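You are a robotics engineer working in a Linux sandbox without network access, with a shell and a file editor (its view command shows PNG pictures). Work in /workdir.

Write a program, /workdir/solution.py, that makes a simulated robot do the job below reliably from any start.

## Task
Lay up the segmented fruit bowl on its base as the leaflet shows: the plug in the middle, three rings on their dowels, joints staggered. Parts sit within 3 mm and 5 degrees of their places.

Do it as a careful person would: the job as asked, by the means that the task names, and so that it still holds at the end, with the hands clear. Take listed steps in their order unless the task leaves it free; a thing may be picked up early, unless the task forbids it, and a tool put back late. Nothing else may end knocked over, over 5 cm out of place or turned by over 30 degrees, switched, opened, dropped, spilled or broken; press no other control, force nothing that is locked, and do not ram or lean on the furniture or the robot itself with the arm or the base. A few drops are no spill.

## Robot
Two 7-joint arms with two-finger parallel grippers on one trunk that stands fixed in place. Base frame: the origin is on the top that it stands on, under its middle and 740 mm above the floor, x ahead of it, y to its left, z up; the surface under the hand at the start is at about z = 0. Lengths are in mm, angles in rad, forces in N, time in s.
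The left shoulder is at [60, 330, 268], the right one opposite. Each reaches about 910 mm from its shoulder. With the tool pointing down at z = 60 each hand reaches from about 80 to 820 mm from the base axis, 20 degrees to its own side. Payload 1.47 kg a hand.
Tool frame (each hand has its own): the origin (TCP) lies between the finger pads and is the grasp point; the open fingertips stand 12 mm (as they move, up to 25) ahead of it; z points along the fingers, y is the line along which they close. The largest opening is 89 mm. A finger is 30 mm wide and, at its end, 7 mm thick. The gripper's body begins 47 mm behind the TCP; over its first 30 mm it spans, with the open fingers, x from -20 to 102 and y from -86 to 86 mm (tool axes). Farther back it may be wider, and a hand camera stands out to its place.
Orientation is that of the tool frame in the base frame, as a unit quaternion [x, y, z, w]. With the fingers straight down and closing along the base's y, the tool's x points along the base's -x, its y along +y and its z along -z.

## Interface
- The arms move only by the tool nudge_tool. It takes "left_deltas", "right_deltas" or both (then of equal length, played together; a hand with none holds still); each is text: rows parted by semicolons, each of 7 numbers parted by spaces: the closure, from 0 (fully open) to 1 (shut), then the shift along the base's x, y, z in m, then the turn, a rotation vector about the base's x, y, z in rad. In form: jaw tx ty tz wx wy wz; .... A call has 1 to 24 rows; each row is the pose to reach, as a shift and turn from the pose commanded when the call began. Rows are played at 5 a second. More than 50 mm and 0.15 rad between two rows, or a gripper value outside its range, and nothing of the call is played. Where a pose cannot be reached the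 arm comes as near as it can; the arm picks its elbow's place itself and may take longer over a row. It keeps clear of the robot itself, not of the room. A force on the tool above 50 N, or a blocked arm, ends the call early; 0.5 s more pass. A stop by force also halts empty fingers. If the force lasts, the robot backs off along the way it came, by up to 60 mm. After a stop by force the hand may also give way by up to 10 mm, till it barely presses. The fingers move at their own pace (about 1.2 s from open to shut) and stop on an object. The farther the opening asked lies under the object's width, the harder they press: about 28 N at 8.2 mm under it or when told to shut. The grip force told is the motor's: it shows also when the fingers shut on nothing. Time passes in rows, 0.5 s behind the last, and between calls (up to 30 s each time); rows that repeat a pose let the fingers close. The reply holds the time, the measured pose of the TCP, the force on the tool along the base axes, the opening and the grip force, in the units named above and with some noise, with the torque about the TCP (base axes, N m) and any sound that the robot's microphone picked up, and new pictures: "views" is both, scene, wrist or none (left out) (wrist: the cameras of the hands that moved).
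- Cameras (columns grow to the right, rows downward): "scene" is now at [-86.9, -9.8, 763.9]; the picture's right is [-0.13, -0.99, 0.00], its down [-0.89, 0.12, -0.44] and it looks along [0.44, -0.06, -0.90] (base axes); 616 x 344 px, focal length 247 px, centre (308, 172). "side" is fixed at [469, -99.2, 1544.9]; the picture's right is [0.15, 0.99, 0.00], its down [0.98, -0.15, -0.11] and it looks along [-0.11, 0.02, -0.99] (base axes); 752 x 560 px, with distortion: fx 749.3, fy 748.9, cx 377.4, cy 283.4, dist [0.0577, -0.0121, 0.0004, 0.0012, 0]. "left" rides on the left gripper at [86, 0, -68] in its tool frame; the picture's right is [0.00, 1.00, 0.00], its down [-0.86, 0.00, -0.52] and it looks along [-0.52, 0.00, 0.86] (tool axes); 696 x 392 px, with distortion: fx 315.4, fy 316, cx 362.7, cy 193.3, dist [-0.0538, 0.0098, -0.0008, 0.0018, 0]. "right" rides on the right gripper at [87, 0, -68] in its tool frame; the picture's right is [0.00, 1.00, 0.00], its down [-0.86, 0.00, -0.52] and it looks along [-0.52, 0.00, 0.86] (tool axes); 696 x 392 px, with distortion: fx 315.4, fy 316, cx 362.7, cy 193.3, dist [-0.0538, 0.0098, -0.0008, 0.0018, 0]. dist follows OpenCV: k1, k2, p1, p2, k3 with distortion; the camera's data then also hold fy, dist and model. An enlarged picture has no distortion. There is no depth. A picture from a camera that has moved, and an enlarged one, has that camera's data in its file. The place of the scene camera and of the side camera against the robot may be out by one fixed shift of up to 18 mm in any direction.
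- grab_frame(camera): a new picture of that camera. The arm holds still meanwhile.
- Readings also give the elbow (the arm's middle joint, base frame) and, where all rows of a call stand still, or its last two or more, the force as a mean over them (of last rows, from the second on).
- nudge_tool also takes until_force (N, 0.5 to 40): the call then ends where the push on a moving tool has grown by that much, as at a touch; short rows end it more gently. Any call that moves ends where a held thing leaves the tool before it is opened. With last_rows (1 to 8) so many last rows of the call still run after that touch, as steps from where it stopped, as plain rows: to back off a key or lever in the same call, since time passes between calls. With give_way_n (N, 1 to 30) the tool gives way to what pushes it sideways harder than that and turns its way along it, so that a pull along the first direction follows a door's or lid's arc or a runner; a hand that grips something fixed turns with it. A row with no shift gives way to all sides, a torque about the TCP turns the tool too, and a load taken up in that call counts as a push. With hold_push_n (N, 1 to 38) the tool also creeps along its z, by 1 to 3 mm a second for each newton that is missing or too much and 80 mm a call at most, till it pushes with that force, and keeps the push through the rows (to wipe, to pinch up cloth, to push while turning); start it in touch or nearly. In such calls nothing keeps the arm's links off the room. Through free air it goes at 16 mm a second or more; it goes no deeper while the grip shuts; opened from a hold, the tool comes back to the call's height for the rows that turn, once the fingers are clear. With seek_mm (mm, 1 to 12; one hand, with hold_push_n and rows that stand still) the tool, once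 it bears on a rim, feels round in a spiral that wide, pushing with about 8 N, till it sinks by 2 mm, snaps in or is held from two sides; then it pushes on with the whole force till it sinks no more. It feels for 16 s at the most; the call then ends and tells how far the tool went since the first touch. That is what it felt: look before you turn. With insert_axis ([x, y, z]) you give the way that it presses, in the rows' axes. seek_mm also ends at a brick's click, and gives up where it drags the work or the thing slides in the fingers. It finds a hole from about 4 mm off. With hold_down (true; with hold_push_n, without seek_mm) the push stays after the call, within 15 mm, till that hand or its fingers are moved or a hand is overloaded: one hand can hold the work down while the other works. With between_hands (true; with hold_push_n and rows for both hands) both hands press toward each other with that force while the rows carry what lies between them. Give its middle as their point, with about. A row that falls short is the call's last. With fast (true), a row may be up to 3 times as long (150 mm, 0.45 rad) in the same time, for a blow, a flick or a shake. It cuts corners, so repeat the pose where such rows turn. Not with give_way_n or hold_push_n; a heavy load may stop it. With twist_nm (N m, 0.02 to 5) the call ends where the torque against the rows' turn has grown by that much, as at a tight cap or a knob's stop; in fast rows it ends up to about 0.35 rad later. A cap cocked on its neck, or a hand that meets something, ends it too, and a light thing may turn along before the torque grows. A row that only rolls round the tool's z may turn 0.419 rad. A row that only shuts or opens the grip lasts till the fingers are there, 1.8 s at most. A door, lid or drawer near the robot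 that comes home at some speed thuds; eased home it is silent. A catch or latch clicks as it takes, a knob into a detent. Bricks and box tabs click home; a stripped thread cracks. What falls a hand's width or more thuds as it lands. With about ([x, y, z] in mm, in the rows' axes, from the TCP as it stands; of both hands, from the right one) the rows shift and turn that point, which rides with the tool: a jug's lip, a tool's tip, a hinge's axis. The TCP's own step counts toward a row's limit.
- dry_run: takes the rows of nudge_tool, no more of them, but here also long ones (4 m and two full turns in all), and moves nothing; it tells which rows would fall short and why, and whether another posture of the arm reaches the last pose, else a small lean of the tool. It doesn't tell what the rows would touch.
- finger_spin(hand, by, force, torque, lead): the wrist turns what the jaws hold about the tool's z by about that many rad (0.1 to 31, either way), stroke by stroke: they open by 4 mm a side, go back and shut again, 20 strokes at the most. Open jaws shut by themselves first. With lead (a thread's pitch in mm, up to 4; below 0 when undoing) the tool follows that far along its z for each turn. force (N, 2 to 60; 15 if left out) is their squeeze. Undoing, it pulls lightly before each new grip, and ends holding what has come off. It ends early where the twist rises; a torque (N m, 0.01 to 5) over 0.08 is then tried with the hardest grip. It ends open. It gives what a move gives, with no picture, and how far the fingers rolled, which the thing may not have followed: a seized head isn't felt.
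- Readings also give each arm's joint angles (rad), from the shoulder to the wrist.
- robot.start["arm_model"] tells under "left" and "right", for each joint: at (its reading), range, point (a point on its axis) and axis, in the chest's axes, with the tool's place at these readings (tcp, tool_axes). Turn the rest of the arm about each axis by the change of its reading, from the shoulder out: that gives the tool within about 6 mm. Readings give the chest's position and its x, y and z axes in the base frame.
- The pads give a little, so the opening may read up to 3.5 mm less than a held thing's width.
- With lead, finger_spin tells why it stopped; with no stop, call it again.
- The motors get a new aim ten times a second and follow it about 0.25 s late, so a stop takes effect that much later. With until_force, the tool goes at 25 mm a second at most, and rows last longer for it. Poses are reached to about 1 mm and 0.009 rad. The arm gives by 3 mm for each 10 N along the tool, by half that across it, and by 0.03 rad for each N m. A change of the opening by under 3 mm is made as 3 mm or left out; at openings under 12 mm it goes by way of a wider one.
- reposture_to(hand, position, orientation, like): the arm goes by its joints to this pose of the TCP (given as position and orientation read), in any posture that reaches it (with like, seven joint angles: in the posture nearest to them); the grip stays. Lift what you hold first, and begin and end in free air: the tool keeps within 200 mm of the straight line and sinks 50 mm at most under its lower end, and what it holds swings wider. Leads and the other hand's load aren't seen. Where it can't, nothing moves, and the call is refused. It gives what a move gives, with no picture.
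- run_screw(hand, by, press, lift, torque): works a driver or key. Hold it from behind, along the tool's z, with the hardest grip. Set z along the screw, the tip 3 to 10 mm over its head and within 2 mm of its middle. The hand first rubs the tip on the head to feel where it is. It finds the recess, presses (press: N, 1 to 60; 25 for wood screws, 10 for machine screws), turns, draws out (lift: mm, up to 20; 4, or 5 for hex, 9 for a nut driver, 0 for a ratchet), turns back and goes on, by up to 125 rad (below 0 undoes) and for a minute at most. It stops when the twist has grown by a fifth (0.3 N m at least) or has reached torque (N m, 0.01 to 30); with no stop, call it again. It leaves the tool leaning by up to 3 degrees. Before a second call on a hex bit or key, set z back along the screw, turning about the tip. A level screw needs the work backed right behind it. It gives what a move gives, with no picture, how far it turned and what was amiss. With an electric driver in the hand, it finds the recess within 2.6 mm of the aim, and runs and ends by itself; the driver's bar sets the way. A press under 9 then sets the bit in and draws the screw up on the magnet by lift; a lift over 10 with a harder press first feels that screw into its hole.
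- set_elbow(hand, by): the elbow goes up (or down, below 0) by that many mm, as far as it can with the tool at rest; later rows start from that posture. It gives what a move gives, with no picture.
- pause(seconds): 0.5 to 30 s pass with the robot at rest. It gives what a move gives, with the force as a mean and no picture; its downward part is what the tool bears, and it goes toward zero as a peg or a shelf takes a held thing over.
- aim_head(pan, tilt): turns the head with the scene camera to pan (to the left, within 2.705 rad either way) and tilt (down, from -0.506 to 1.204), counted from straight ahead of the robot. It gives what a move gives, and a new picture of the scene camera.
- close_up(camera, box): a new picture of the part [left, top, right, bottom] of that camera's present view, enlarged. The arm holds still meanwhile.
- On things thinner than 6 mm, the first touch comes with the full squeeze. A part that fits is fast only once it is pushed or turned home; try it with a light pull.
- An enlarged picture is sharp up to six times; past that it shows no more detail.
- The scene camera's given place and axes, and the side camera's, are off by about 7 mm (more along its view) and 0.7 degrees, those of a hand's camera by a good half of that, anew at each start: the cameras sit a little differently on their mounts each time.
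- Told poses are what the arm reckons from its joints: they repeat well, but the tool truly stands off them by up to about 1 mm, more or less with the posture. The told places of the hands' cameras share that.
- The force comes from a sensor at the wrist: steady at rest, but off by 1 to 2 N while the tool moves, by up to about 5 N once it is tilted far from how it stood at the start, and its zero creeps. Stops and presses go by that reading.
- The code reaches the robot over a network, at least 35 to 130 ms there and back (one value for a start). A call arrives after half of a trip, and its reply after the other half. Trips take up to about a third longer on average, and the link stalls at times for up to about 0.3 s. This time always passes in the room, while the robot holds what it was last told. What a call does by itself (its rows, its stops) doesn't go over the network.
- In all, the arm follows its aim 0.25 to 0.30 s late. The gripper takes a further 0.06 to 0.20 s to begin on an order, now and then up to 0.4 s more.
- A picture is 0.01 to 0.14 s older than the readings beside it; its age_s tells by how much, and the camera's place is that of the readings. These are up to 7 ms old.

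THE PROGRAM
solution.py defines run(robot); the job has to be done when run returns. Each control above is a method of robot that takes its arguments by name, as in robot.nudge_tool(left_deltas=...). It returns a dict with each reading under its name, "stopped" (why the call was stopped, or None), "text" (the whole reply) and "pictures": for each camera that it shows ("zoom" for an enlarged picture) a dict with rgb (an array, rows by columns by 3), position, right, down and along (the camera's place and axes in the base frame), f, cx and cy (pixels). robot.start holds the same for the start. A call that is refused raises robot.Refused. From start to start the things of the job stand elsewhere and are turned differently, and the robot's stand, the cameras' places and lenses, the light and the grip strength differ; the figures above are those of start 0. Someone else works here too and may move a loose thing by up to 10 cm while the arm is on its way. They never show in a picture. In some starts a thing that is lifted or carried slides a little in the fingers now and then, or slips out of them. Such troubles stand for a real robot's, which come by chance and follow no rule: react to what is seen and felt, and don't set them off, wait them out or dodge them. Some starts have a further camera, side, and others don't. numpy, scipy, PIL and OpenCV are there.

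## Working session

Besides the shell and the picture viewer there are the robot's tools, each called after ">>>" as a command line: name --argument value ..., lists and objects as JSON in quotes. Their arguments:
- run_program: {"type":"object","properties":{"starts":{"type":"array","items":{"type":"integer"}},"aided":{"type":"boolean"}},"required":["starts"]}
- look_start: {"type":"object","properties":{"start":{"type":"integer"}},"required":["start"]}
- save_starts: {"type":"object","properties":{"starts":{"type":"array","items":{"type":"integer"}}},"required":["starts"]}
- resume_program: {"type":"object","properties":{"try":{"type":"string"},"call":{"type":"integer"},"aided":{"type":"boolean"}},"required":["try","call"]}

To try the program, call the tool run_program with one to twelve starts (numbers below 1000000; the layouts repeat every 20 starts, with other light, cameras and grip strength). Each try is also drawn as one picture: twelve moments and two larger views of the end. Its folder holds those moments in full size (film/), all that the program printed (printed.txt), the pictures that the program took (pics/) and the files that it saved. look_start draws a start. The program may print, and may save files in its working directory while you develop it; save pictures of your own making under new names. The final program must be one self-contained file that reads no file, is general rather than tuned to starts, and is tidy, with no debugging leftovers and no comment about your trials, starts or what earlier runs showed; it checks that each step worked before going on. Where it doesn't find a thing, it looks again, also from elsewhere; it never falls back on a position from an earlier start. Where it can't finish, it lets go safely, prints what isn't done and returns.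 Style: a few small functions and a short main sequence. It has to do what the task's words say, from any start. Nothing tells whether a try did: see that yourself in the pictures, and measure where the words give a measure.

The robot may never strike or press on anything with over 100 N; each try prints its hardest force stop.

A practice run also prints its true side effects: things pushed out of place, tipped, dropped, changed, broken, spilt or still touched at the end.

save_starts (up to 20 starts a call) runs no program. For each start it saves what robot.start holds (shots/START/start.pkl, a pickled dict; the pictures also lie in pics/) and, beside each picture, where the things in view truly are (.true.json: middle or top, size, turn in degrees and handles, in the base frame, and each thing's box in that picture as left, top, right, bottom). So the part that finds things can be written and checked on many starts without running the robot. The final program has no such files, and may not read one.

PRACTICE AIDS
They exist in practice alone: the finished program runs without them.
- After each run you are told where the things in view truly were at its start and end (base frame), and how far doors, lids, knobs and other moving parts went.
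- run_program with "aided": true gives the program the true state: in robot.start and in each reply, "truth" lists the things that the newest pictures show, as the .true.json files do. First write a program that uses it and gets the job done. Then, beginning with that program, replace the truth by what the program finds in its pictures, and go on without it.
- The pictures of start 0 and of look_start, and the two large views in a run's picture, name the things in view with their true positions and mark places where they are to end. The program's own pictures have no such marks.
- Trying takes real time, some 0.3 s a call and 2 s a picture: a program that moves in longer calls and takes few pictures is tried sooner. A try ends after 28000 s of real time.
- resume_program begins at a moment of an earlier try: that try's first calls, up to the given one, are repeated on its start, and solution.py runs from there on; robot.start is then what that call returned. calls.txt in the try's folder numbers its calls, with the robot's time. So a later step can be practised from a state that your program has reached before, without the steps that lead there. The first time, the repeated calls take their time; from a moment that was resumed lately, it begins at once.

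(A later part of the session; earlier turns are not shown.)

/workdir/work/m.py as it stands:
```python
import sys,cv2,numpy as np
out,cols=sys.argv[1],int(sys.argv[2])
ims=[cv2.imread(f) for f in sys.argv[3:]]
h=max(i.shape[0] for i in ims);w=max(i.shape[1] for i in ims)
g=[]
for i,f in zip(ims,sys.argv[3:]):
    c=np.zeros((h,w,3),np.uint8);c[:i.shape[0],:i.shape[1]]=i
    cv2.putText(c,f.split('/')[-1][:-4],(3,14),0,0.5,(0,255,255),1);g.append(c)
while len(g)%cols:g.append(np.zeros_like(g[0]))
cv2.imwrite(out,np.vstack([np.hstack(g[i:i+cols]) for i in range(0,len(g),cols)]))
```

>>> run_program --starts '[0]'

```text
start 0: the program ran to its end; ended at 109 s after 74 calls; force stops 0; side effects: none; picture: runs/004_start0/film.png
truly, at the start (base frame, mm): yew plug middle [212.0, -213.0, 13.0], turned -13.0 degrees; small birch segment middle [213.0, 23.0, 16.0], turned -59.0 degrees; small birch segment middle [272.0, 319.0, 16.0], turned -22.0 degrees; small birch segment middle [211.0, -404.0, 16.0], turned 179.0 degrees; small birch segment middle [552.0, -357.0, 16.0], turned 79.0 degrees; medium walnut segment middle [204.0, 180.0, 16.0], turned -117.0 degrees; medium walnut segment middle [449.0, -62.0, 16.0], turned 172.0 degrees; medium walnut segment middle [426.0, -226.0, 16.0], turned 120.0 degrees; medium walnut segment middle [558.0, -482.0, 16.0], turned 168.0 degrees; large birch segment middle [587.0, 196.0, 10.0], turned -110.0 degrees; large birch segment middle [493.0, 383.0, 10.0], turned -88.0 degrees; large birch segment middle [52.0, -179.0, 10.0], turned 23.0 degrees; large birch segment middle [397.0, -442.0, 10.0], turned 177.0 degrees; bowl leaflet middle [629.0, -93.0, 133.0], turned -90.0 degrees
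truly, at the end (base frame, mm): yew plug middle [212.0, -213.0, 13.0], turned -13.0 degrees; small birch segment middle [213.0, 23.0, 16.0], turned -59.0 degrees; small birch segment middle [272.0, 319.0, 16.0], turned -22.0 degrees; small birch segment middle [211.0, -404.0, 16.0], turned 179.0 degrees; small birch segment middle [552.0, -357.0, 16.0], turned 79.0 degrees; medium walnut segment middle [204.0, 180.0, 16.0], turned -117.0 degrees; medium walnut segment middle [449.0, -62.0, 16.0], turned 172.0 degrees; medium walnut segment middle [426.0, -226.0, 16.0], turned 120.0 degrees; medium walnut segment middle [558.0, -482.0, 16.0], turned 168.0 degrees; large birch segment middle [587.0, 196.0, 10.0], turned -110.0 degrees; large birch segment middle [493.0, 383.0, 10.0], turned -88.0 degrees; large birch segment middle [52.0, -179.0, 10.0], turned 23.0 degrees; large birch segment middle [397.0, -442.0, 10.0], turned 177.0 degrees; bowl leaflet middle [629.0, -93.0, 133.0], turned -90.0 degrees
0.396, 0.141, 2.51, 0.063, 1.026, 0.173] 97.9
0.8 18.0 0.1
left cmd [300. 100. 200.] got [308.9, 90.9, 199.6] [0.964, -0.266, 0.0, -0.001] None [0.3, -0.2, -0.2] 0.0 [0.614, -0.396, 0.141, 2.51, 0.063, 1.025, 0.173] 101.0
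1.0 0.0 22.5
left cmd [300. 100.  60.] got [308.3, 91.1, 60.1] [0.964, -0.267, -0.001, -0.001] None [0.3, -0.1, -0.1] 0.0 [0.59, -0.079, 0.18, 2.691, 0.024, 0.529, 0.208] 104.2
left cmd [300. 100.  10.] got [309.0, 90.8, 24.4] [0.964, -0.266, 0.0, -0.001] stopped in row 14 (left hand): the force on the tool changed by as much as was asked; the commanded pose now lies on the row's line, as far along as the tool got [0.2, 0.1, 0.5] 0.0 [0.583, 0.051, 0.18, 2.7, -0.028, 0.393, 0.246] 107.6
time_s: 107.6
left_position: [309.0, 90.8, 24.4]
left_orientation: [0.964, -0.266, 0.0, -0.001]
left_ft_force: [0.2, 0.1, 0.5]
left_ft_torque: [-0.02, 0.0, 0.01]
left_grip_width: 0.0
left_finger_force: 23.4
left_joint angles: [0.583, 0.051, 0.18, 2.7, -0.028, 0.393, 0.246]
left_elbow: [109.9, 286.0, 558.0]
right_position: [420.9, -467.1, 333.1]
right_orientation: [0.001, 1.0, 0.001, 0.0]
right_ft_force: [0.3, -0.3, 0.1]
right_ft_torque: [0.04, 0.04, 0.0]
right_grip_width: 88.9
right_finger_force: 0.1
right_joint angles: [-1.101, -0.398, 0.599, 2.054, 0.223, 1.424, 2.571]
right_elbow: [53.0, -250.8, 555.1]
left joints allow a turn about the tool's z of: [3.316, -2.793]
chest position: [0.1, 0.1, 268.0]
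chest axes: [[1.0, 0.0, 0.0], [0.0, 1.0, 0.0], [0.0, 0.0, 1.0]]
head pan, tilt: [-0.134, 1.112]
stopped in row 14 (left hand): the force on the tool changed by as much as was asked; the commanded pose now lies on the row's line, as far along as the tool got
time_s: 109.2
left_position: [309.0, 90.8, 24.4]
left_orientation: [0.964, -0.266, 0.0, -0.001]
left_ft_force: [0.1, 0.2, 0.1]
left_mean force: [0.23, 0.13, 0.1]
left_ft_torque: [-0.02, 0.01, 0.01]
left_grip_width: 0.0
left_finger_force: 22.4
left_joint angles: [0.583, 0.051, 0.18, 2.7, -0.028, 0.393, 0.246]
left_elbow: [109.9, 286.0, 558.0]
right_position: [420.9, -467.1, 333.1]
right_orientation: [0.001, 1.0, 0.001, 0.0]
right_ft_force: [0.1, -0.1, 0.2]
right_mean force: [0.11, -0.21, 0.12]
right_ft_torque: [0.02, 0.01, 0.0]
right_grip_width: 88.9
right_finger_force: 0.1
right_joint angles: [-1.101, -0.396, 0.599, 2.054, 0.223, 1.424, 2.571]
right_elbow: [53.0, -250.8, 555.1]
chest position: [0.1, 0.1, 268.0]
chest axes: [[1.0, 0.0, 0.0], [0.0, 1.0, 0.0], [0.0, 0.0, 1.0]]
head pan, tilt: [-0.134, 1.112]
```

```bash
cd /workdir; grep -E "^left cmd|^[01]" runs/004_start0/printed.txt | cut -c1-230; cat > work/x.py <<'E'
import pickle,cv2,numpy as np
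d=pickle.load(open('runs/004_start0/data.pkl','rb'))
import os; os.makedirs('work/e2',exist_ok=True)
for i,(t,o) in enumerate(d):
    p=list(o['pictures'].values())[0]
    cv2.imwrite(f'work/e2/{i:02d}_{t}.png',p['rgb'][:,:,::-1])
E
python3 work/x.py; ls work/e2;  python3 work/m.py work/a.png 2 work/e2/0[0468]*; python3 work/m.py work/b.png 2 work/e2/09* work/e2/1[02458]*;  python3 work/m.py work/c.png 2 work/e2/2[0345]*
```

```text
left cmd [317.3 -93.  189. ] got [317.3, -92.8, 188.8] [-0.001, 1.0, 0.0, 0.0] None [0.2, -0.1, 0.0] 88.9 [0.819, 0.124, 0.215, 2.011, -0.031, 1.011, -2.093] 1.8
left cmd [ 326.9 -116.1  189. ] got [327.3, -115.7, 189.3] [-0.383, 0.924, 0.001, -0.001] None [0.1, 0.1, -0.3] 88.9 [0.867, 0.204, 0.175, 1.904, -0.038, 1.037, -1.297] 3.9
left cmd [ 350.  -125.7  189. ] got [350.1, -126.1, 188.7] [0.708, -0.707, -0.001, 0.0] None [0.0, -0.2, -0.2] 88.9 [0.913, 0.271, 0.103, 1.813, -0.031, 1.061, -0.543] 6.0
left cmd [ 373.1 -116.1  189. ] got [373.6, -116.4, 188.8] [0.924, -0.383, -0.002, 0.001] None [0.1, 0.1, -0.4] 88.9 [0.944, 0.286, 0.014, 1.792, 0.0, 1.066, 0.173] 8.1
left cmd [382.7 -93.  189. ] got [382.5, -92.7, 188.8] [1.0, 0.003, 0.0, 0.002] None [0.0, -0.1, -0.1] 88.9 [1.04, 0.239, -0.133, 1.859, 0.038, 1.044, 0.897] 10.2
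left cmd [373.1 -69.9 189. ] got [373.0, -69.8, 188.9] [0.923, 0.384, 0.0, 0.002] None [-0.2, -0.3, -0.1] 88.9 [1.087, 0.162, -0.19, 1.963, 0.037, 1.016, 1.669] 12.2
left cmd [336.6 -93.  192.4] got [336.8, -93.5, 192.8] [0.985, 0.0, 0.173, 0.001] None [-0.3, -0.8, -0.1] 88.9 [1.185, 0.056, -0.089, 2.142, -0.417, 0.824, 1.365] 14.5
left cmd [350.  -79.6 192.4] got [349.9, -79.5, 192.4] [-0.696, 0.697, -0.124, -0.121] None [0.1, 0.3, 0.0] 88.9 [1.112, -0.019, -0.218, 2.264, 0.347, 0.649, -0.93] 17.8
left cmd [185.2 -93.  175.3] got [185.2, -92.7, 175.5] [-0.001, 0.954, -0.001, 0.301] None [-0.2, -0.9, 0.0] 88.9 [1.365, -0.028, 0.176, 2.314, -0.756, 0.984, -1.127] 21.3
left cmd [300.   0. 250.] got [299.9, 0.2, 250.0] [-0.002, 1.0, -0.003, 0.0] None [0.0, -0.3, -0.1] 88.9 [1.208, -0.23, -0.248, 2.213, -0.058, 1.148, -2.147] 23.2
left cmd [300.   0. 250.] got [300.2, -0.2, 250.3] [0.906, -0.423, 0.0, -0.001] None [0.2, -0.2, -0.3] 88.9 [0.997, -0.218, -0.051, 2.208, -0.012, 1.152, 0.08] 27.4
left cmd [272.  307.  114.8] got [271.8, 307.2, 114.6] [0.708, -0.706, 0.001, -0.001] None [0.0, 0.0, -0.1] 88.9 [0.6, -0.962, -0.595, 3.025, -0.557, 1.059, -1.044] 30.0
left cmd [272.  307.  114.8] got [272.3, 306.8, 114.8] [0.906, -0.423, -0.001, -0.002] None [-0.1, -0.1, -0.2] 88.9 [0.466, -0.897, -0.435, 3.033, -0.407, 1.0, -0.459] 31.9
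left cmd [284.  319.  114.8] got [284.5, 319.3, 114.7] [1.0, 0.001, 0.0, -0.001] None [0.1, -0.2, -0.1] 88.9 [0.286, -0.799, -0.29, 3.012, -0.26, 0.923, 0.243] 34.1
left cmd [284.  319.  114.8] got [284.3, 319.1, 114.3] [0.906, -0.423, 0.001, 0.0] None [0.0, 0.0, -0.3] 88.9 [0.457, -0.846, -0.49, 3.004, -0.442, 0.969, -0.496] 36.4
left cmd [272.  331.  114.8] got [272.3, 331.3, 114.7] [0.706, 0.708, 0.0, -0.003] None [0.4, 0.0, -0.2] 88.9 [-0.051, -0.85, 0.061, 3.051, 0.052, 0.944, 1.532] 40.8
left cmd [272.  331.  114.8] got [272.2, 331.0, 114.6] [0.906, -0.422, 0.001, 0.001] None [0.1, -0.2, 0.0] 88.9 [0.403, -0.93, -0.504, 3.033, -0.466, 1.025, -0.531] 45.3
left cmd [193.6 174.  114.8] got [194.0, 173.7, 114.5] [-0.258, 0.966, 0.002, 0.001] None [0.1, 0.1, -0.4] 88.9 [1.248, -0.962, -0.475, 3.051, -0.45, 1.045, -1.419] 48.7
left cmd [193.6 174.  114.8] got [193.8, 173.4, 114.7] [0.907, -0.421, 0.0, -0.001] None [0.1, 0.1, 0.1] 88.9 [0.922, -0.895, -0.072, 3.068, -0.07, 0.97, 0.047] 52.2
left cmd [210.  169.6 114.8] got [210.6, 169.3, 114.4] [0.866, -0.499, -0.002, -0.001] None [0.3, -0.1, -0.3] 88.9 [0.93, -0.803, -0.138, 3.026, -0.126, 0.92, -0.134] 53.4
left cmd [210.  169.6 114.8] got [210.5, 169.1, 114.3] [0.907, -0.421, -0.001, -0.001] None [0.1, 0.0, -0.1] 88.9 [0.895, -0.801, -0.094, 3.028, -0.086, 0.916, 0.014] 54.7
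left cmd [214.4 186.  114.8] got [214.1, 186.0, 115.2] [0.966, 0.26, 0.001, 0.0] None [0.5, -0.1, -0.3] 88.9 [0.604, -0.874, 0.187, 3.053, 0.173, 0.96, 1.15] 57.5
left cmd [214.4 186.  114.8] got [214.4, 186.2, 114.5] [0.906, -0.423, -0.001, 0.001] None [0.2, -0.1, 0.0] 88.9 [0.86, -0.866, -0.145, 3.054, -0.129, 0.951, -0.03] 60.4
left cmd [503.4 389.  114.8] got [503.7, 389.1, 114.3] [0.965, 0.261, 0.0, -0.001] None [-0.2, -0.1, -0.3] 88.9 [0.339, 0.103, -0.473, 2.286, 0.065, 0.764, 0.347] 63.2
left cmd [503.4 389.  114.8] got [503.3, 388.3, 114.5] [0.906, -0.424, 0.001, -0.002] None [0.1, -0.1, 0.0] 88.9 [0.237, 0.094, -0.37, 2.292, 0.047, 0.759, -1.042] 66.1
left cmd [499.  372.6 114.8] got [498.6, 372.1, 114.4] [0.867, -0.499, 0.002, -0.002] None [0.3, 0.1, 0.1] 88.9 [0.248, 0.072, -0.346, 2.318, 0.033, 0.752, -1.164] 67.3
left cmd [499.  372.6 114.8] got [498.8, 372.3, 114.4] [0.906, -0.423, 0.002, -0.002] None [0.3, -0.1, -0.1] 88.9 [0.253, 0.072, -0.349, 2.318, 0.033, 0.752, -0.995] 68.6
left cmd [485.3 373.8 114.8] got [485.4, 373.5, 114.7] [-0.421, 0.907, 0.0, 0.001] None [0.3, 0.2, 0.2] 88.9 [0.188, 0.03, -0.291, 2.363, 0.012, 0.747, -2.382] 71.4
left cmd [485.3 373.8 114.8] got [485.3, 373.9, 114.3] [0.906, -0.423, -0.002, -0.001] None [0.2, 0.1, 0.0] 88.9 [0.197, 0.033, -0.298, 2.36, 0.01, 0.75, -0.983] 74.3
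left cmd [ 212.  -225.   114.8] got [211.5, -225.4, 114.7] [0.708, -0.707, 0.001, -0.001] None [0.2, -0.1, -0.4] 88.9 [1.038, 0.489, 0.311, 1.744, -0.182, 0.937, -0.147] 78.5
left cmd [ 212.  -225.   114.8] got [211.5, -225.3, 114.6] [0.721, -0.693, 0.001, -0.001] None [0.4, -0.2, 0.0] 88.9 [1.044, 0.489, 0.304, 1.744, -0.178, 0.935, -0.11] 79.4
left cmd [ 200.  -213.   114.8] got [209.0, -222.3, 115.1] [-0.492, 0.87, -0.002, 0.001] None [0.3, -0.1, -0.5] 88.9 [0.981, 0.485, 0.379, 1.765, -0.222, 0.93, -0.658] 81.0
left cmd [300. 100. 200.] got [308.9, 91.3, 199.8] [0.964, -0.265, 0.0, -0.001] None [0.2, -0.1, -0.4] 88.9 [0.613, -0.396, 0.141, 2.51, 0.063, 1.026, 0.173] 84.3
left cmd [300. 100. 200.] got [308.9, 90.8, 199.8] [0.964, -0.266, 0.0, -0.001] None [0.3, -0.1, -0.3] 88.9 [0.614, -0.396, 0.141, 2.51, 0.063, 1.026, 0.173] 85.3
0 88.9 0.0
left cmd [300. 100. 200.] got [308.9, 90.8, 199.8] [0.964, -0.266, 0.0, -0.001] None [0.2, -0.1, -0.1] 70.8 [0.614, -0.396, 0.141, 2.51, 0.063, 1.026, 0.173] 88.3
0.2 70.8 0.1
left cmd [300. 100. 200.] got [308.9, 90.9, 199.7] [0.964, -0.266, 0.0, -0.001] None [0.3, -0.1, -0.4] 52.8 [0.614, -0.396, 0.141, 2.51, 0.063, 1.026, 0.173] 91.4
0.4 52.8 0.0
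left cmd [300. 100. 200.] got [308.9, 90.9, 199.7] [0.964, -0.266, 0.0, -0.001] None [0.2, -0.2, -0.3] 36.1 [0.614, -0.396, 0.141, 2.51, 0.063, 1.026, 0.173] 94.9
0.6 36.1 0.0
left cmd [300. 100. 200.] got [308.9, 90.9, 199.7] [0.964, -0.266, 0.0, -0.001] None [0.2, -0.2, -0.2] 18.0 [0.614, -0.396, 0.141, 2.51, 0.063, 1.026, 0.173] 97.9
0.8 18.0 0.1
left cmd [300. 100. 200.] got [308.9, 90.9, 199.6] [0.964, -0.266, 0.0, -0.001] None [0.3, -0.2, -0.2] 0.0 [0.614, -0.396, 0.141, 2.51, 0.063, 1.025, 0.173] 101.0
1.0 0.0 22.5
left cmd [300. 100.  60.] got [308.3, 91.1, 60.1] [0.964, -0.267, -0.001, -0.001] None [0.3, -0.1, -0.1] 0.0 [0.59, -0.079, 0.18, 2.691, 0.024, 0.529, 0.208] 104.2
left cmd [300. 100.  10.] got [309.0, 90.8, 24.4] [0.964, -0.266, 0.0, -0.001] stopped in row 14 (left hand): the force on the tool changed by as much as was asked; the commanded pose now lies on the row's line, as far along as th
00_base.png
01_base.png
02_base.png
03_base.png
04_base.png
05_base.png
06_base.png
07_base.png
08_base.png
09_small.png
10_small.png
11_small.png
12_medium.png
13_medium.png
14_medium.png
15_large.png
16_large.png
17_large.png
18_plug.png
19_plug.png
20_jaw.png
21_jaw.png
22_jaw.png
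23_jaw.png
24_jaw.png
25_jaw.png
```

View /workdir/work/a.png

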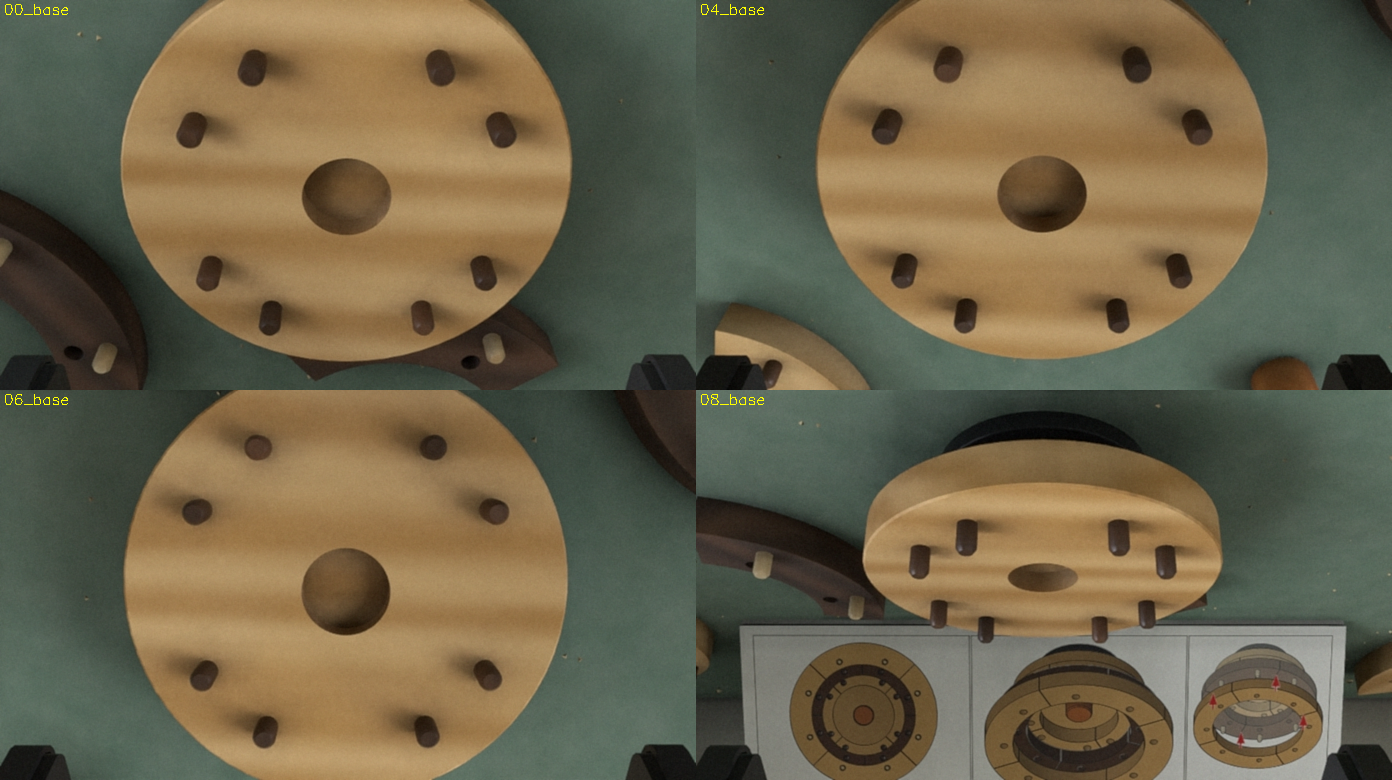

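View /workdir/work/b.png

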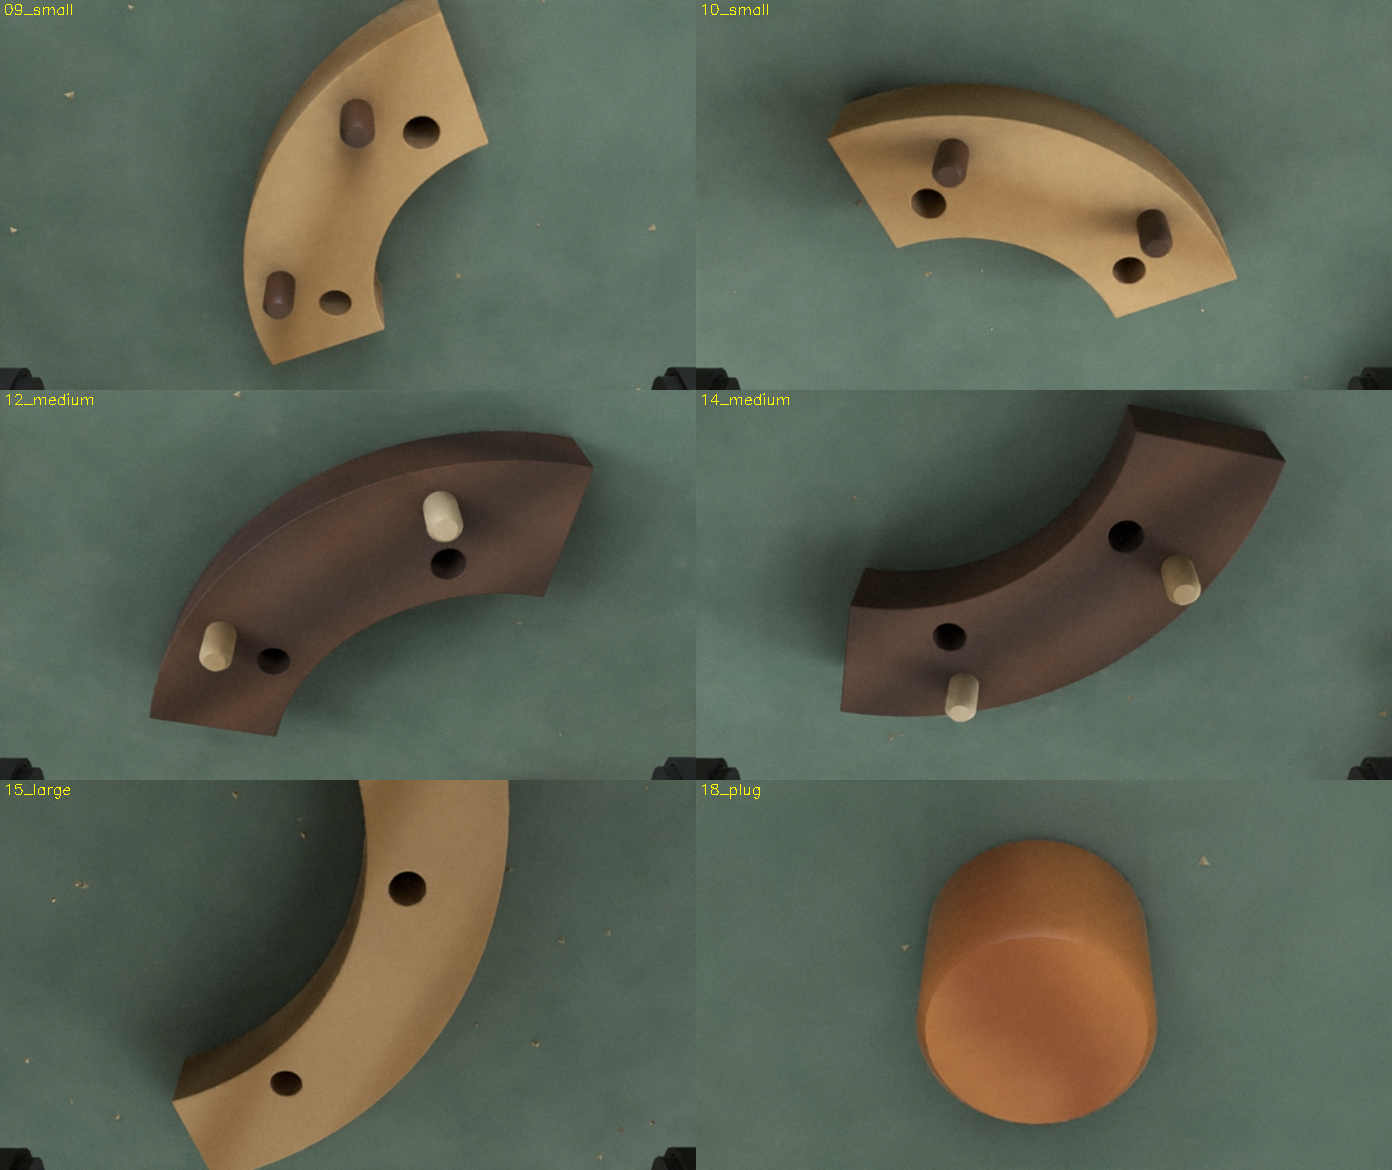

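View /workdir/work/c.png

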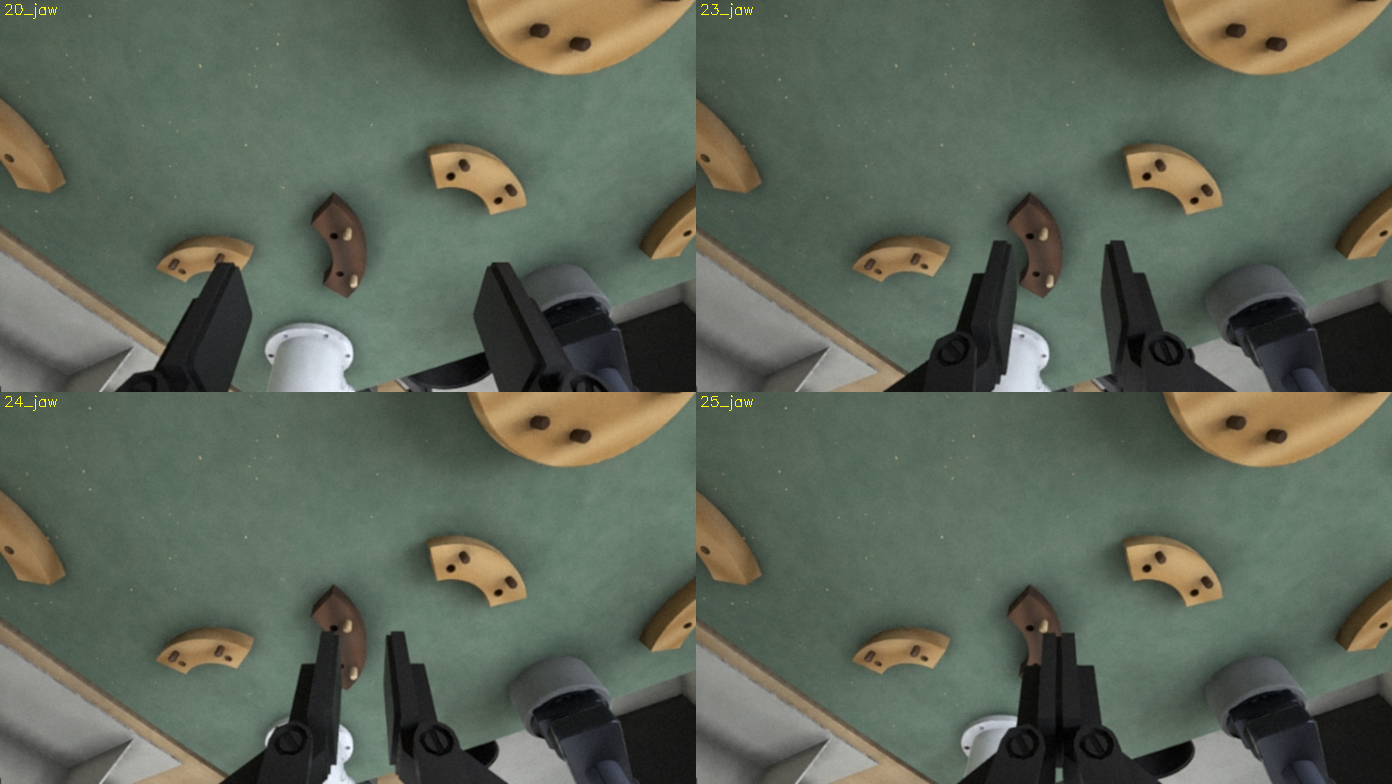

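```bash
cd /workdir; cat > work/meas.py <<'E'
import pickle,cv2,numpy as np,sys
from scipy.spatial.transform import Rotation as Rot
from scipy.optimize import least_squares
from scipy.ndimage import map_coordinates
np.set_printoptions(precision=2,suppress=True,linewidth=160)
d=pickle.load(open('runs/004_start0/data.pkl','rb'))
def cam(o,cal):
    p=list(o['pictures'].values())[0]
    A=np.array([p['right'],p['down'],p['along']]).T
    A=Rot.from_matrix(A).as_matrix()
    return p['position']+A@cal[:3],A@Rot.from_rotvec(cal[3:6]/200).as_matrix(),p
def proj(c,X):
    C,A,p=c;q=(X-C)@A
    return q[:,:2]/q[:,2:]*p['f']+[p['cx'],p['cy']]
def arc(c,r,z,a0,a1,n):
    a=np.radians(np.linspace(a0,a1,n,endpoint=False)+(a1-a0)/n/2)
    return np.c_[c[0]+r*np.cos(a),c[1]+r*np.sin(a),np.full(n,z)],np.c_[-np.sin(a),np.cos(a),0*a]
def line(a,b,n):
    a=np.array(a,float);b=np.array(b,float);t=(np.arange(n)+.5)/n
    return a+t[:,None]*(b-a),np.tile((b-a)/np.linalg.norm(b-a),(n,1))
def pol(r,a): return np.array([r*np.cos(np.radians(a)),r*np.sin(np.radians(a))])
def dowel(c,r,z,h,ch,C):
    v=C[:2]-c;az=np.degrees(np.arctan2(v[1],v[0]))
    out=[arc(c,r,z,az-70,az+70,6),arc(c,r-ch,z+h,az+150,az+210,3)]
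    for s in(-90,90):
        q=c+pol(r,az+s);out.append(line([*q,z+2],[*q,z+h-3],4))
    return out
def model(kind,g,C):
    R=Rot.from_euler('z',g['yaw'],degrees=True).as_matrix();t=np.array([g['x'],g['y'],0]);Cl=(C-t)@R
    z=g['z'];E=[]
    if kind=='base':
        E+=[arc([0,0],g['R'],z,0,360,120),arc([0,0],g['rh'],z,0,360,40)]
        for k in range(4):
            for s in(-1,1):E+=dowel(pol(g['pr'],90*k+s*g['pa']),g['dr'],z,g['dh'],1.5,Cl)
    elif kind=='plug':
        az=np.degrees(np.arctan2(Cl[1],Cl[0]))
        E+=[arc([0,0],g['R']-g['ch'],z,az+140,az+220,20),arc([0,0],g['R'],g['z0'],az-50,az+50,20)]
        for s in(-85,85):
            q=pol(g['R'],az+s);E.append(line([*q,4],[*q,z-4],10))
    else:
        E+=[arc([0,0],g['R'],z,-43,43,60),arc([0,0],g['r'],z,-42,42,40)]
        for s in(-1,1):
            o=pol(g['gap'],-s*45)
            E+=[line([*(pol(g['r']+2,s*45)+o),z],[*(pol(g['R']-2,s*45)+o),z],20),arc(pol(g['hr'],s*g['ha']),g['rh'],z,0,360,20)]
            if 'pr' in g:E+=dowel(pol(g['pr'],s*g['pa']),g['dr'],z,g['dh'],1.5,Cl)
    P=np.vstack([e[0] for e in E]);T=np.vstack([e[1] for e in E])
    return P@R.T+t,T@R.T
def search(c,P,T,rng):
    u=proj(c,P);t=proj(c,P+.1*T)-u;t/=np.linalg.norm(t,axis=1)[:,None];n=np.c_[-t[:,1],t[:,0]]
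    im=cv2.GaussianBlur(c[2]['rgb'].astype(np.float32),(0,0),0.8)
    s=np.arange(-rng,rng+.01,.5)
    q=u[:,None]+s[None,:,None]*n[:,None]
    pr=np.stack([map_coordinates(im[:,:,k],[q[...,1]-.5,q[...,0]-.5],order=1,mode='nearest') for k in range(3)],-1)
    gr=np.linalg.norm(np.gradient(pr,axis=1),axis=2)
    pk=np.zeros_like(gr);pk[:,1:-1]=np.where((gr[:,1:-1]>=gr[:,2:])&(gr[:,1:-1]>=gr[:,:-2]),gr[:,1:-1],0)
    i=np.clip((pk*np.exp(-(s/rng)**2)).argmax(1),1,len(s)-2);j=np.arange(len(u))
    a,b,cc=gr[j,i-1],gr[j,i],gr[j,i+1]
    off=s[i]+.5*np.clip((a-cc)/(2*(a-2*b+cc)-1e-9),-1,1)
    h,w=im.shape[:2]
    ok=(pk[j,i]>1)&(u[:,0]>3)&(u[:,0]<w-3)&(u[:,1]>3)&(u[:,1]<h-3)
    return u+off[:,None]*n,n,ok
def segc(x,y,yaw,R,r):
    m=(R+r*.7071)/2;return dict(x=x-m*np.cos(np.radians(yaw)),y=y-m*np.sin(np.radians(yaw)),yaw=yaw)
def back(o,px,z,cal=np.zeros(6)):
    C,A,p=cam(o,cal);v=A@np.r_[(np.array(px)-[p['cx'],p['cy']])/p['f'],1];return C+v*(z-C[2])/v[2]
def tri(obs,cal=np.zeros(6)):
    M=np.zeros((3,3));b=np.zeros(3)
    for i,px in obs:
        C,A,p=cam(d[i][1],cal);v=back(d[i][1],px,0,cal)-C;v/=np.linalg.norm(v);N=np.eye(3)-np.outer(v,v);M+=N;b+=N@C
    return np.linalg.solve(M,b)
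if __name__=='__main__':
    c=tri([(0,(346,196)),(4,(346,194)),(6,(346,202)),(8,(347,187))]);print(c)
    for px in[(122,170),(572,170),(303,196),(254,63),(195,126),(212,268),(272,312),(421,312),(440,63)]:
        q=back(d[0][1],px,c[2])-c;print(q,np.hypot(*q[:2]),np.degrees(np.arctan2(q[1],q[0])))
    for i,pxs in[(10,[(133,138),(201,247),(420,317),(541,278),(232,203),(433,270),(256,153),(457,224)]),(12,[(150,327),(276,346),(544,207),(593,76),(274,271),(448,173),(221,245),(440,116)])]:
        print([back(d[i][1],px,20)[:2] for px in pxs])
    print([back(d[15][1],px,20)[:2] for px in[(286,303),(407,108),(173,321)]])
E
python3 work/meas.py
```

```text
[348.82 -92.82  55.98]
[ -7.78 -72.19   0.  ] 72.61162122733451 -96.15066649131535
[-8.3  71.73  0.  ] 72.2120402184374 96.59638778538842
[  1.72 -14.59   0.  ] 14.691040720723096 -83.27256330153467
[-43.87 -27.67   0.  ] 51.86418623075588 -147.75557352296713
[-23.38 -47.19   0.  ] 52.667028322155424 -116.35706470664667
[ 31.08 -47.09  -0.  ] 56.42448613435065 -56.57942608307796
[ 50.81 -27.24   0.  ] 57.65025997565123 -28.193597039212285
[50.62 26.73  0.  ] 57.245436965502265 27.836775637240002
[-44.06  27.    -0.  ] 51.6784650797585 148.5016811133183
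[array([289.46, 369.93]), array([258.32, 356.92]), array([235.44, 299.68]), array([248.79, 268.61]), array([271.59, 347.99]), array([251.27, 297.1 ]), array([285.59, 341.25]), array([265.63, 291.94])]
[array([265.86, 153.53]), array([254.88, 186.47]), array([181.37, 223.04]), array([148.19, 211.29]), array([232.13, 174.16]), array([185.17, 197.06]), array([231.52, 158.71]), array([173.53, 187.03])]
[array([457.72, 381.27]), array([522.04, 384.12]), array([436.65, 404.77])]
```

```bash
cd /workdir; cat > work/meas2.py <<'E'
exec(open('work/meas.py').read().split("if __name__")[0])
G={'base':dict(x=348.8,y=-92.8,yaw=0,z=56,R=75,rh=15.5,pr=55,pa=30,dr=4,dh=12),
'small':dict(**segc(272,319,-22,80,45),z=20,R=80,r=45,gap=.3,hr=55,ha=30,rh=4.5,pr=69,pa=22.5,dr=4,dh=12),
'medium':dict(**segc(204,180,-117,95,60),z=20,R=95,r=60,gap=.3,hr=69,ha=22.5,rh=4.5,pr=84,pa=22.5,dr=4,dh=12),
'large':dict(**segc(493,383,-88,108,75),z=20,R=108,r=75,gap=.3,hr=84,ha=22.5,rh=4.5),
'plug':dict(x=212,y=-213,yaw=0,z=25,R=15,ch=1,z0=1)}
keys=[(k,n) for k in G for n in G[k] if not(k=='plug' and n in('yaw','z0'))]
x0=np.r_[np.zeros(6),[G[k][n] for k,n in keys]]
def unpack(x):
    g={k:dict(v) for k,v in G.items()}
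    for (k,n),v in zip(keys,x[6:]):g[k][n]=v
    return x[:6],g
V=[(t,o) for t,o in d if t in G]
x=np.r_[x0,np.zeros(3*len(V))];N=len(x0)
def vc(o,x,i):
    c=cam(o,x[:6]);return c[0]+x[N+3*i:N+3*i+3],c[1],c[2]
for rng in(22,18,14,10,7,5,3,3):
    cal,g=unpack(x);M=[]
    for i,(t,o) in enumerate(V):
        c=vc(o,x,i);M.append(search(c,*model(t,g[t],c[0]),rng))
    def res(x):
        cal,g=unpack(x);r=[]
        for i,((t,o),(q,n,ok)) in enumerate(zip(V,M)):
            c=vc(o,x,i);r.append(((proj(c,model(t,g[t],c[0])[0])-q)*n).sum(1)[ok])
        return np.concatenate(r+[(x[:N]-x0)*(.5 if rng>10 else .03),x[N:]*(2 if rng>10 else 1.5)])
    x=least_squares(res,x,loss='cauchy',f_scale=max(.4,rng/6),max_nfev=6).x
    print(rng,np.median(abs(res(x))))
cal,g=unpack(x);print(cal)
for k in g:print(k,{n:round(float(v),2) for n,v in g[k].items()})
print(x[N:].reshape(-1,3).T)
ims=[]
for i,(t,o) in enumerate(V):
    c=vc(o,x,i);im=c[2]['rgb'][:,:,::-1].copy()
    for u in proj(c,model(t,g[t],c[0])[0]):cv2.circle(im,(int((u[0]-.5)*16),int((u[1]-.5)*16)),10,(255,0,255),-1,cv2.LINE_AA,4)
    cv2.imwrite(f'work/e2/fit{i:02d}.png',im)
E
time python3 work/meas2.py; python3 work/m.py work/a.png 2 work/e2/fit0[08].png work/e2/fit1[0258].png
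```

```text
22 1.539025605027774
18 0.5843287561777747
14 0.2692781303806931
10 0.2242827133852211
7 0.21929806840863147
5 0.2013678261439021
3 0.17994629541731547
3 0.17143936103975582
[  -0.42   -4.64 -116.89    0.04    0.35    0.08]
base {'x': 350.23, 'y': -92.79, 'yaw': 0.18, 'z': 49.24, 'R': 110.58, 'rh': 22.22, 'pr': 81.99, 'pa': 30.0, 'dr': 5.73, 'dh': 17.26}
small {'x': 190.35, 'y': 351.85, 'yaw': -21.72, 'z': 21.72, 'R': 124.33, 'r': 70.11, 'gap': 0.8, 'hr': 87.1, 'ha': 29.98, 'rh': 6.83, 'pr': 108.94, 'pa': 22.52, 'dr': 6.1, 'dh': 18.26}
medium {'x': 251.47, 'y': 276.31, 'yaw': -116.37, 'z': 21.33, 'R': 149.07, 'r': 93.42, 'gap': 0.56, 'hr': 108.75, 'ha': 22.55, 'rh': 6.8, 'pr': 133.61, 'pa': 22.55, 'dr': 6.23, 'dh': 18.62}
large {'x': 486.85, 'y': 508.55, 'yaw': -87.57, 'z': 21.68, 'R': 167.9, 'r': 118.21, 'gap': 0.54, 'hr': 133.71, 'ha': 22.5, 'rh': 6.77}
plug {'x': 204.34, 'y': -218.05, 'yaw': 0.0, 'z': 35.5, 'R': 22.69, 'ch': 0.94, 'z0': 1.0}
[[  0.01  -0.11   0.05   0.19  -0.05  -0.01   0.12  -0.2  -29.73   0.06  -0.04  -0.02   0.02   0.06  -0.09  -0.17   0.02   0.13  -8.4   -3.75]
 [  0.47   0.32   0.04  -0.17   0.01   0.05  -0.41   0.05  -0.37   0.07  -0.24   0.1    0.01  -0.04   0.03   0.17   0.02  -0.23  -0.03   0.03]
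 [  0.22   0.2    0.14  -0.04  -0.15   0.07  -0.47  -0.5   14.39  -0.13   0.04   0.08  -0.01  -0.74   0.63   0.01  -0.17   0.14  -0.03   0.03]]
real	0m48.371s
user	0m54.036s
sys	0m0.168s
```

View /workdir/work/a.png

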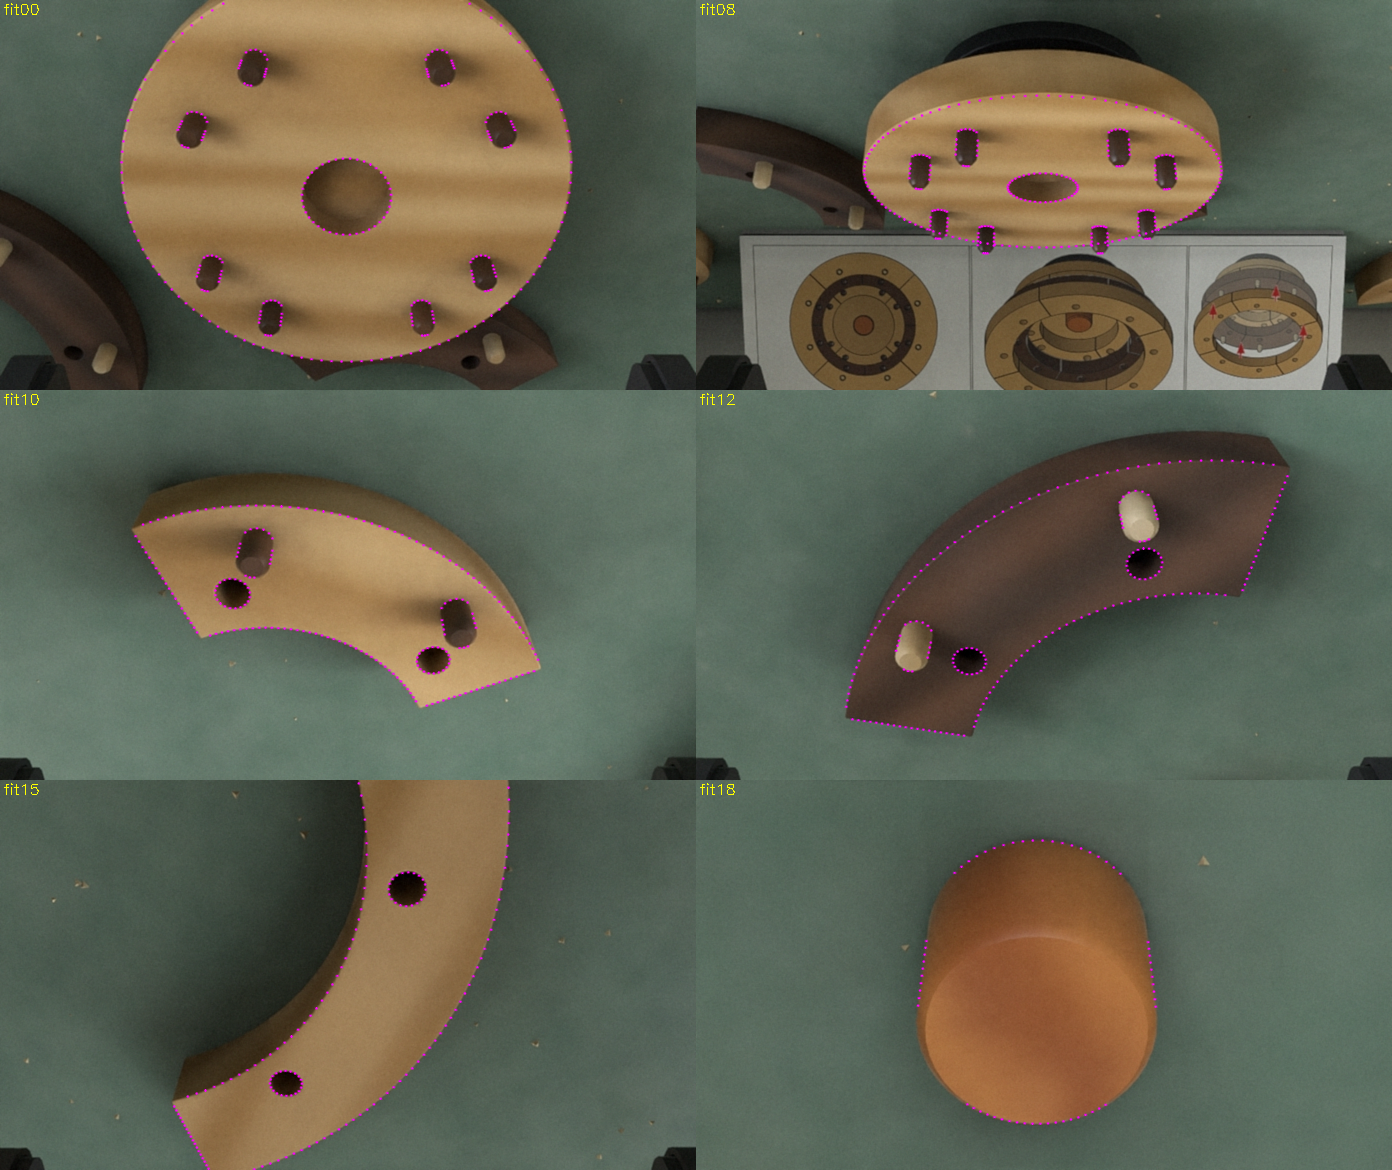

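```bash
cd /workdir; sed -i "s/^keys=.*/G['small'].update(hr=56,pr=70);G['medium'].update(R=96,hr=70,pr=86);G['large'].update(r=76,hr=86);G['base']['pr']=56\nkeys=[(k,n) for k in G for n in G[k] if not(k=='plug' and n in('yaw','z0')) and n not in('hr','pr','ha','pa') and not (n=='z' and k!='base')]/" work/meas2.py; python3 work/meas2.py | tail -9
cat > work/rect.py <<'E'
import pickle,cv2,numpy as np,json,sys
def project(p,X):
    q=(X-p['position'])@np.array([p['right'],p['down'],p['along']]).T
    z=np.maximum(q[...,2],1e-3);x=q[...,0]/z;y=q[...,1]/z;r=x*x+y*y
    k=p.get('dist',np.zeros(5));s=1+k[0]*r+k[1]*r*r
    u=(x*s+2*k[2]*x*y+k[3]*(r+2*x*x))*p['f']+p['cx'];v=(y*s+k[2]*(r+2*y*y)+2*k[3]*x*y)*p.get('fy',p['f'])+p['cy']
    u[r>3]=-9
    return u,v
ims=[]
for s in map(int,sys.argv[1:]):
    d=pickle.load(open(f'shots/{s}/start.pkl','rb'))
    X,Y=np.meshgrid(np.arange(950,-200,-3.),np.arange(900,-950,-3.),indexing='ij')
    p=d['pictures']['scene'];u,v=project(p,np.stack([X,Y,0*X],-1))
    im=cv2.remap(p['rgb'][:,:,::-1].copy(),u.astype('f')-.5,v.astype('f')-.5,1)
    im=np.clip(im*1.5,0,255).astype('u1')
    for x in range(-200,1000,200):
        for y in range(-800,1000,200):cv2.drawMarker(im,(int((900-y)/3),int((950-x)/3)),(0,0,255) if x or y else (255,0,0),0,5)
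    cv2.putText(im,str(s),(3,14),0,.6,(0,255,255),2);ims.append(im)
cv2.imwrite('work/a.png',np.vstack([np.hstack(ims[i:i+3]) for i in range(0,len(ims),3)]))
E
python3 work/rect.py 0 1 2 4 9 12 14 16 17
```

```text
[-0.31 -3.12 -6.39 -0.02  0.3   0.14]
base {'x': 350.08, 'y': -92.88, 'yaw': 0.16, 'z': 52.17, 'R': 75.51, 'rh': 15.17, 'pr': 56.0, 'pa': 30.0, 'dr': 3.92, 'dh': 12.33}
small {'x': 219.47, 'y': 340.34, 'yaw': -21.74, 'z': 20.0, 'R': 79.93, 'r': 45.06, 'gap': 0.49, 'hr': 56.0, 'ha': 30.0, 'rh': 4.39, 'pr': 70.0, 'pa': 22.5, 'dr': 3.93, 'dh': 12.55}
medium {'x': 234.64, 'y': 242.05, 'yaw': -116.4, 'z': 20.0, 'R': 95.94, 'r': 60.16, 'gap': 0.46, 'hr': 70.0, 'ha': 22.5, 'rh': 4.38, 'pr': 86.0, 'pa': 22.5, 'dr': 4.01, 'dh': 12.69}
large {'x': 489.07, 'y': 463.73, 'yaw': -87.59, 'z': 20.0, 'R': 107.98, 'r': 76.03, 'gap': 0.36, 'hr': 86.0, 'ha': 22.5, 'rh': 4.36}
plug {'x': 212.38, 'y': -213.03, 'yaw': 0.0, 'z': 25.0, 'R': 15.07, 'ch': -0.85, 'z0': 1.0}
[[ 0.02 -0.04  0.15  0.21  0.09 -0.07  0.06 -0.34 -0.3   0.08 -0.17  0.06 -0.04 -0.02  0.06 -0.17  0.12  0.03 -0.07  0.07]
 [ 0.26  0.   -0.01 -0.07  0.1   0.11 -0.31  0.04 -0.47  0.11 -0.17  0.04  0.06 -0.   -0.06  0.03  0.1  -0.14 -0.15  0.15]
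 [ 0.2   0.1   0.09 -0.03 -0.2   0.05 -0.5  -0.42  0.76 -0.15 -0.14 -0.01  0.12 -0.45  0.24  0.1  -0.09  0.08  0.14 -0.15]]
```

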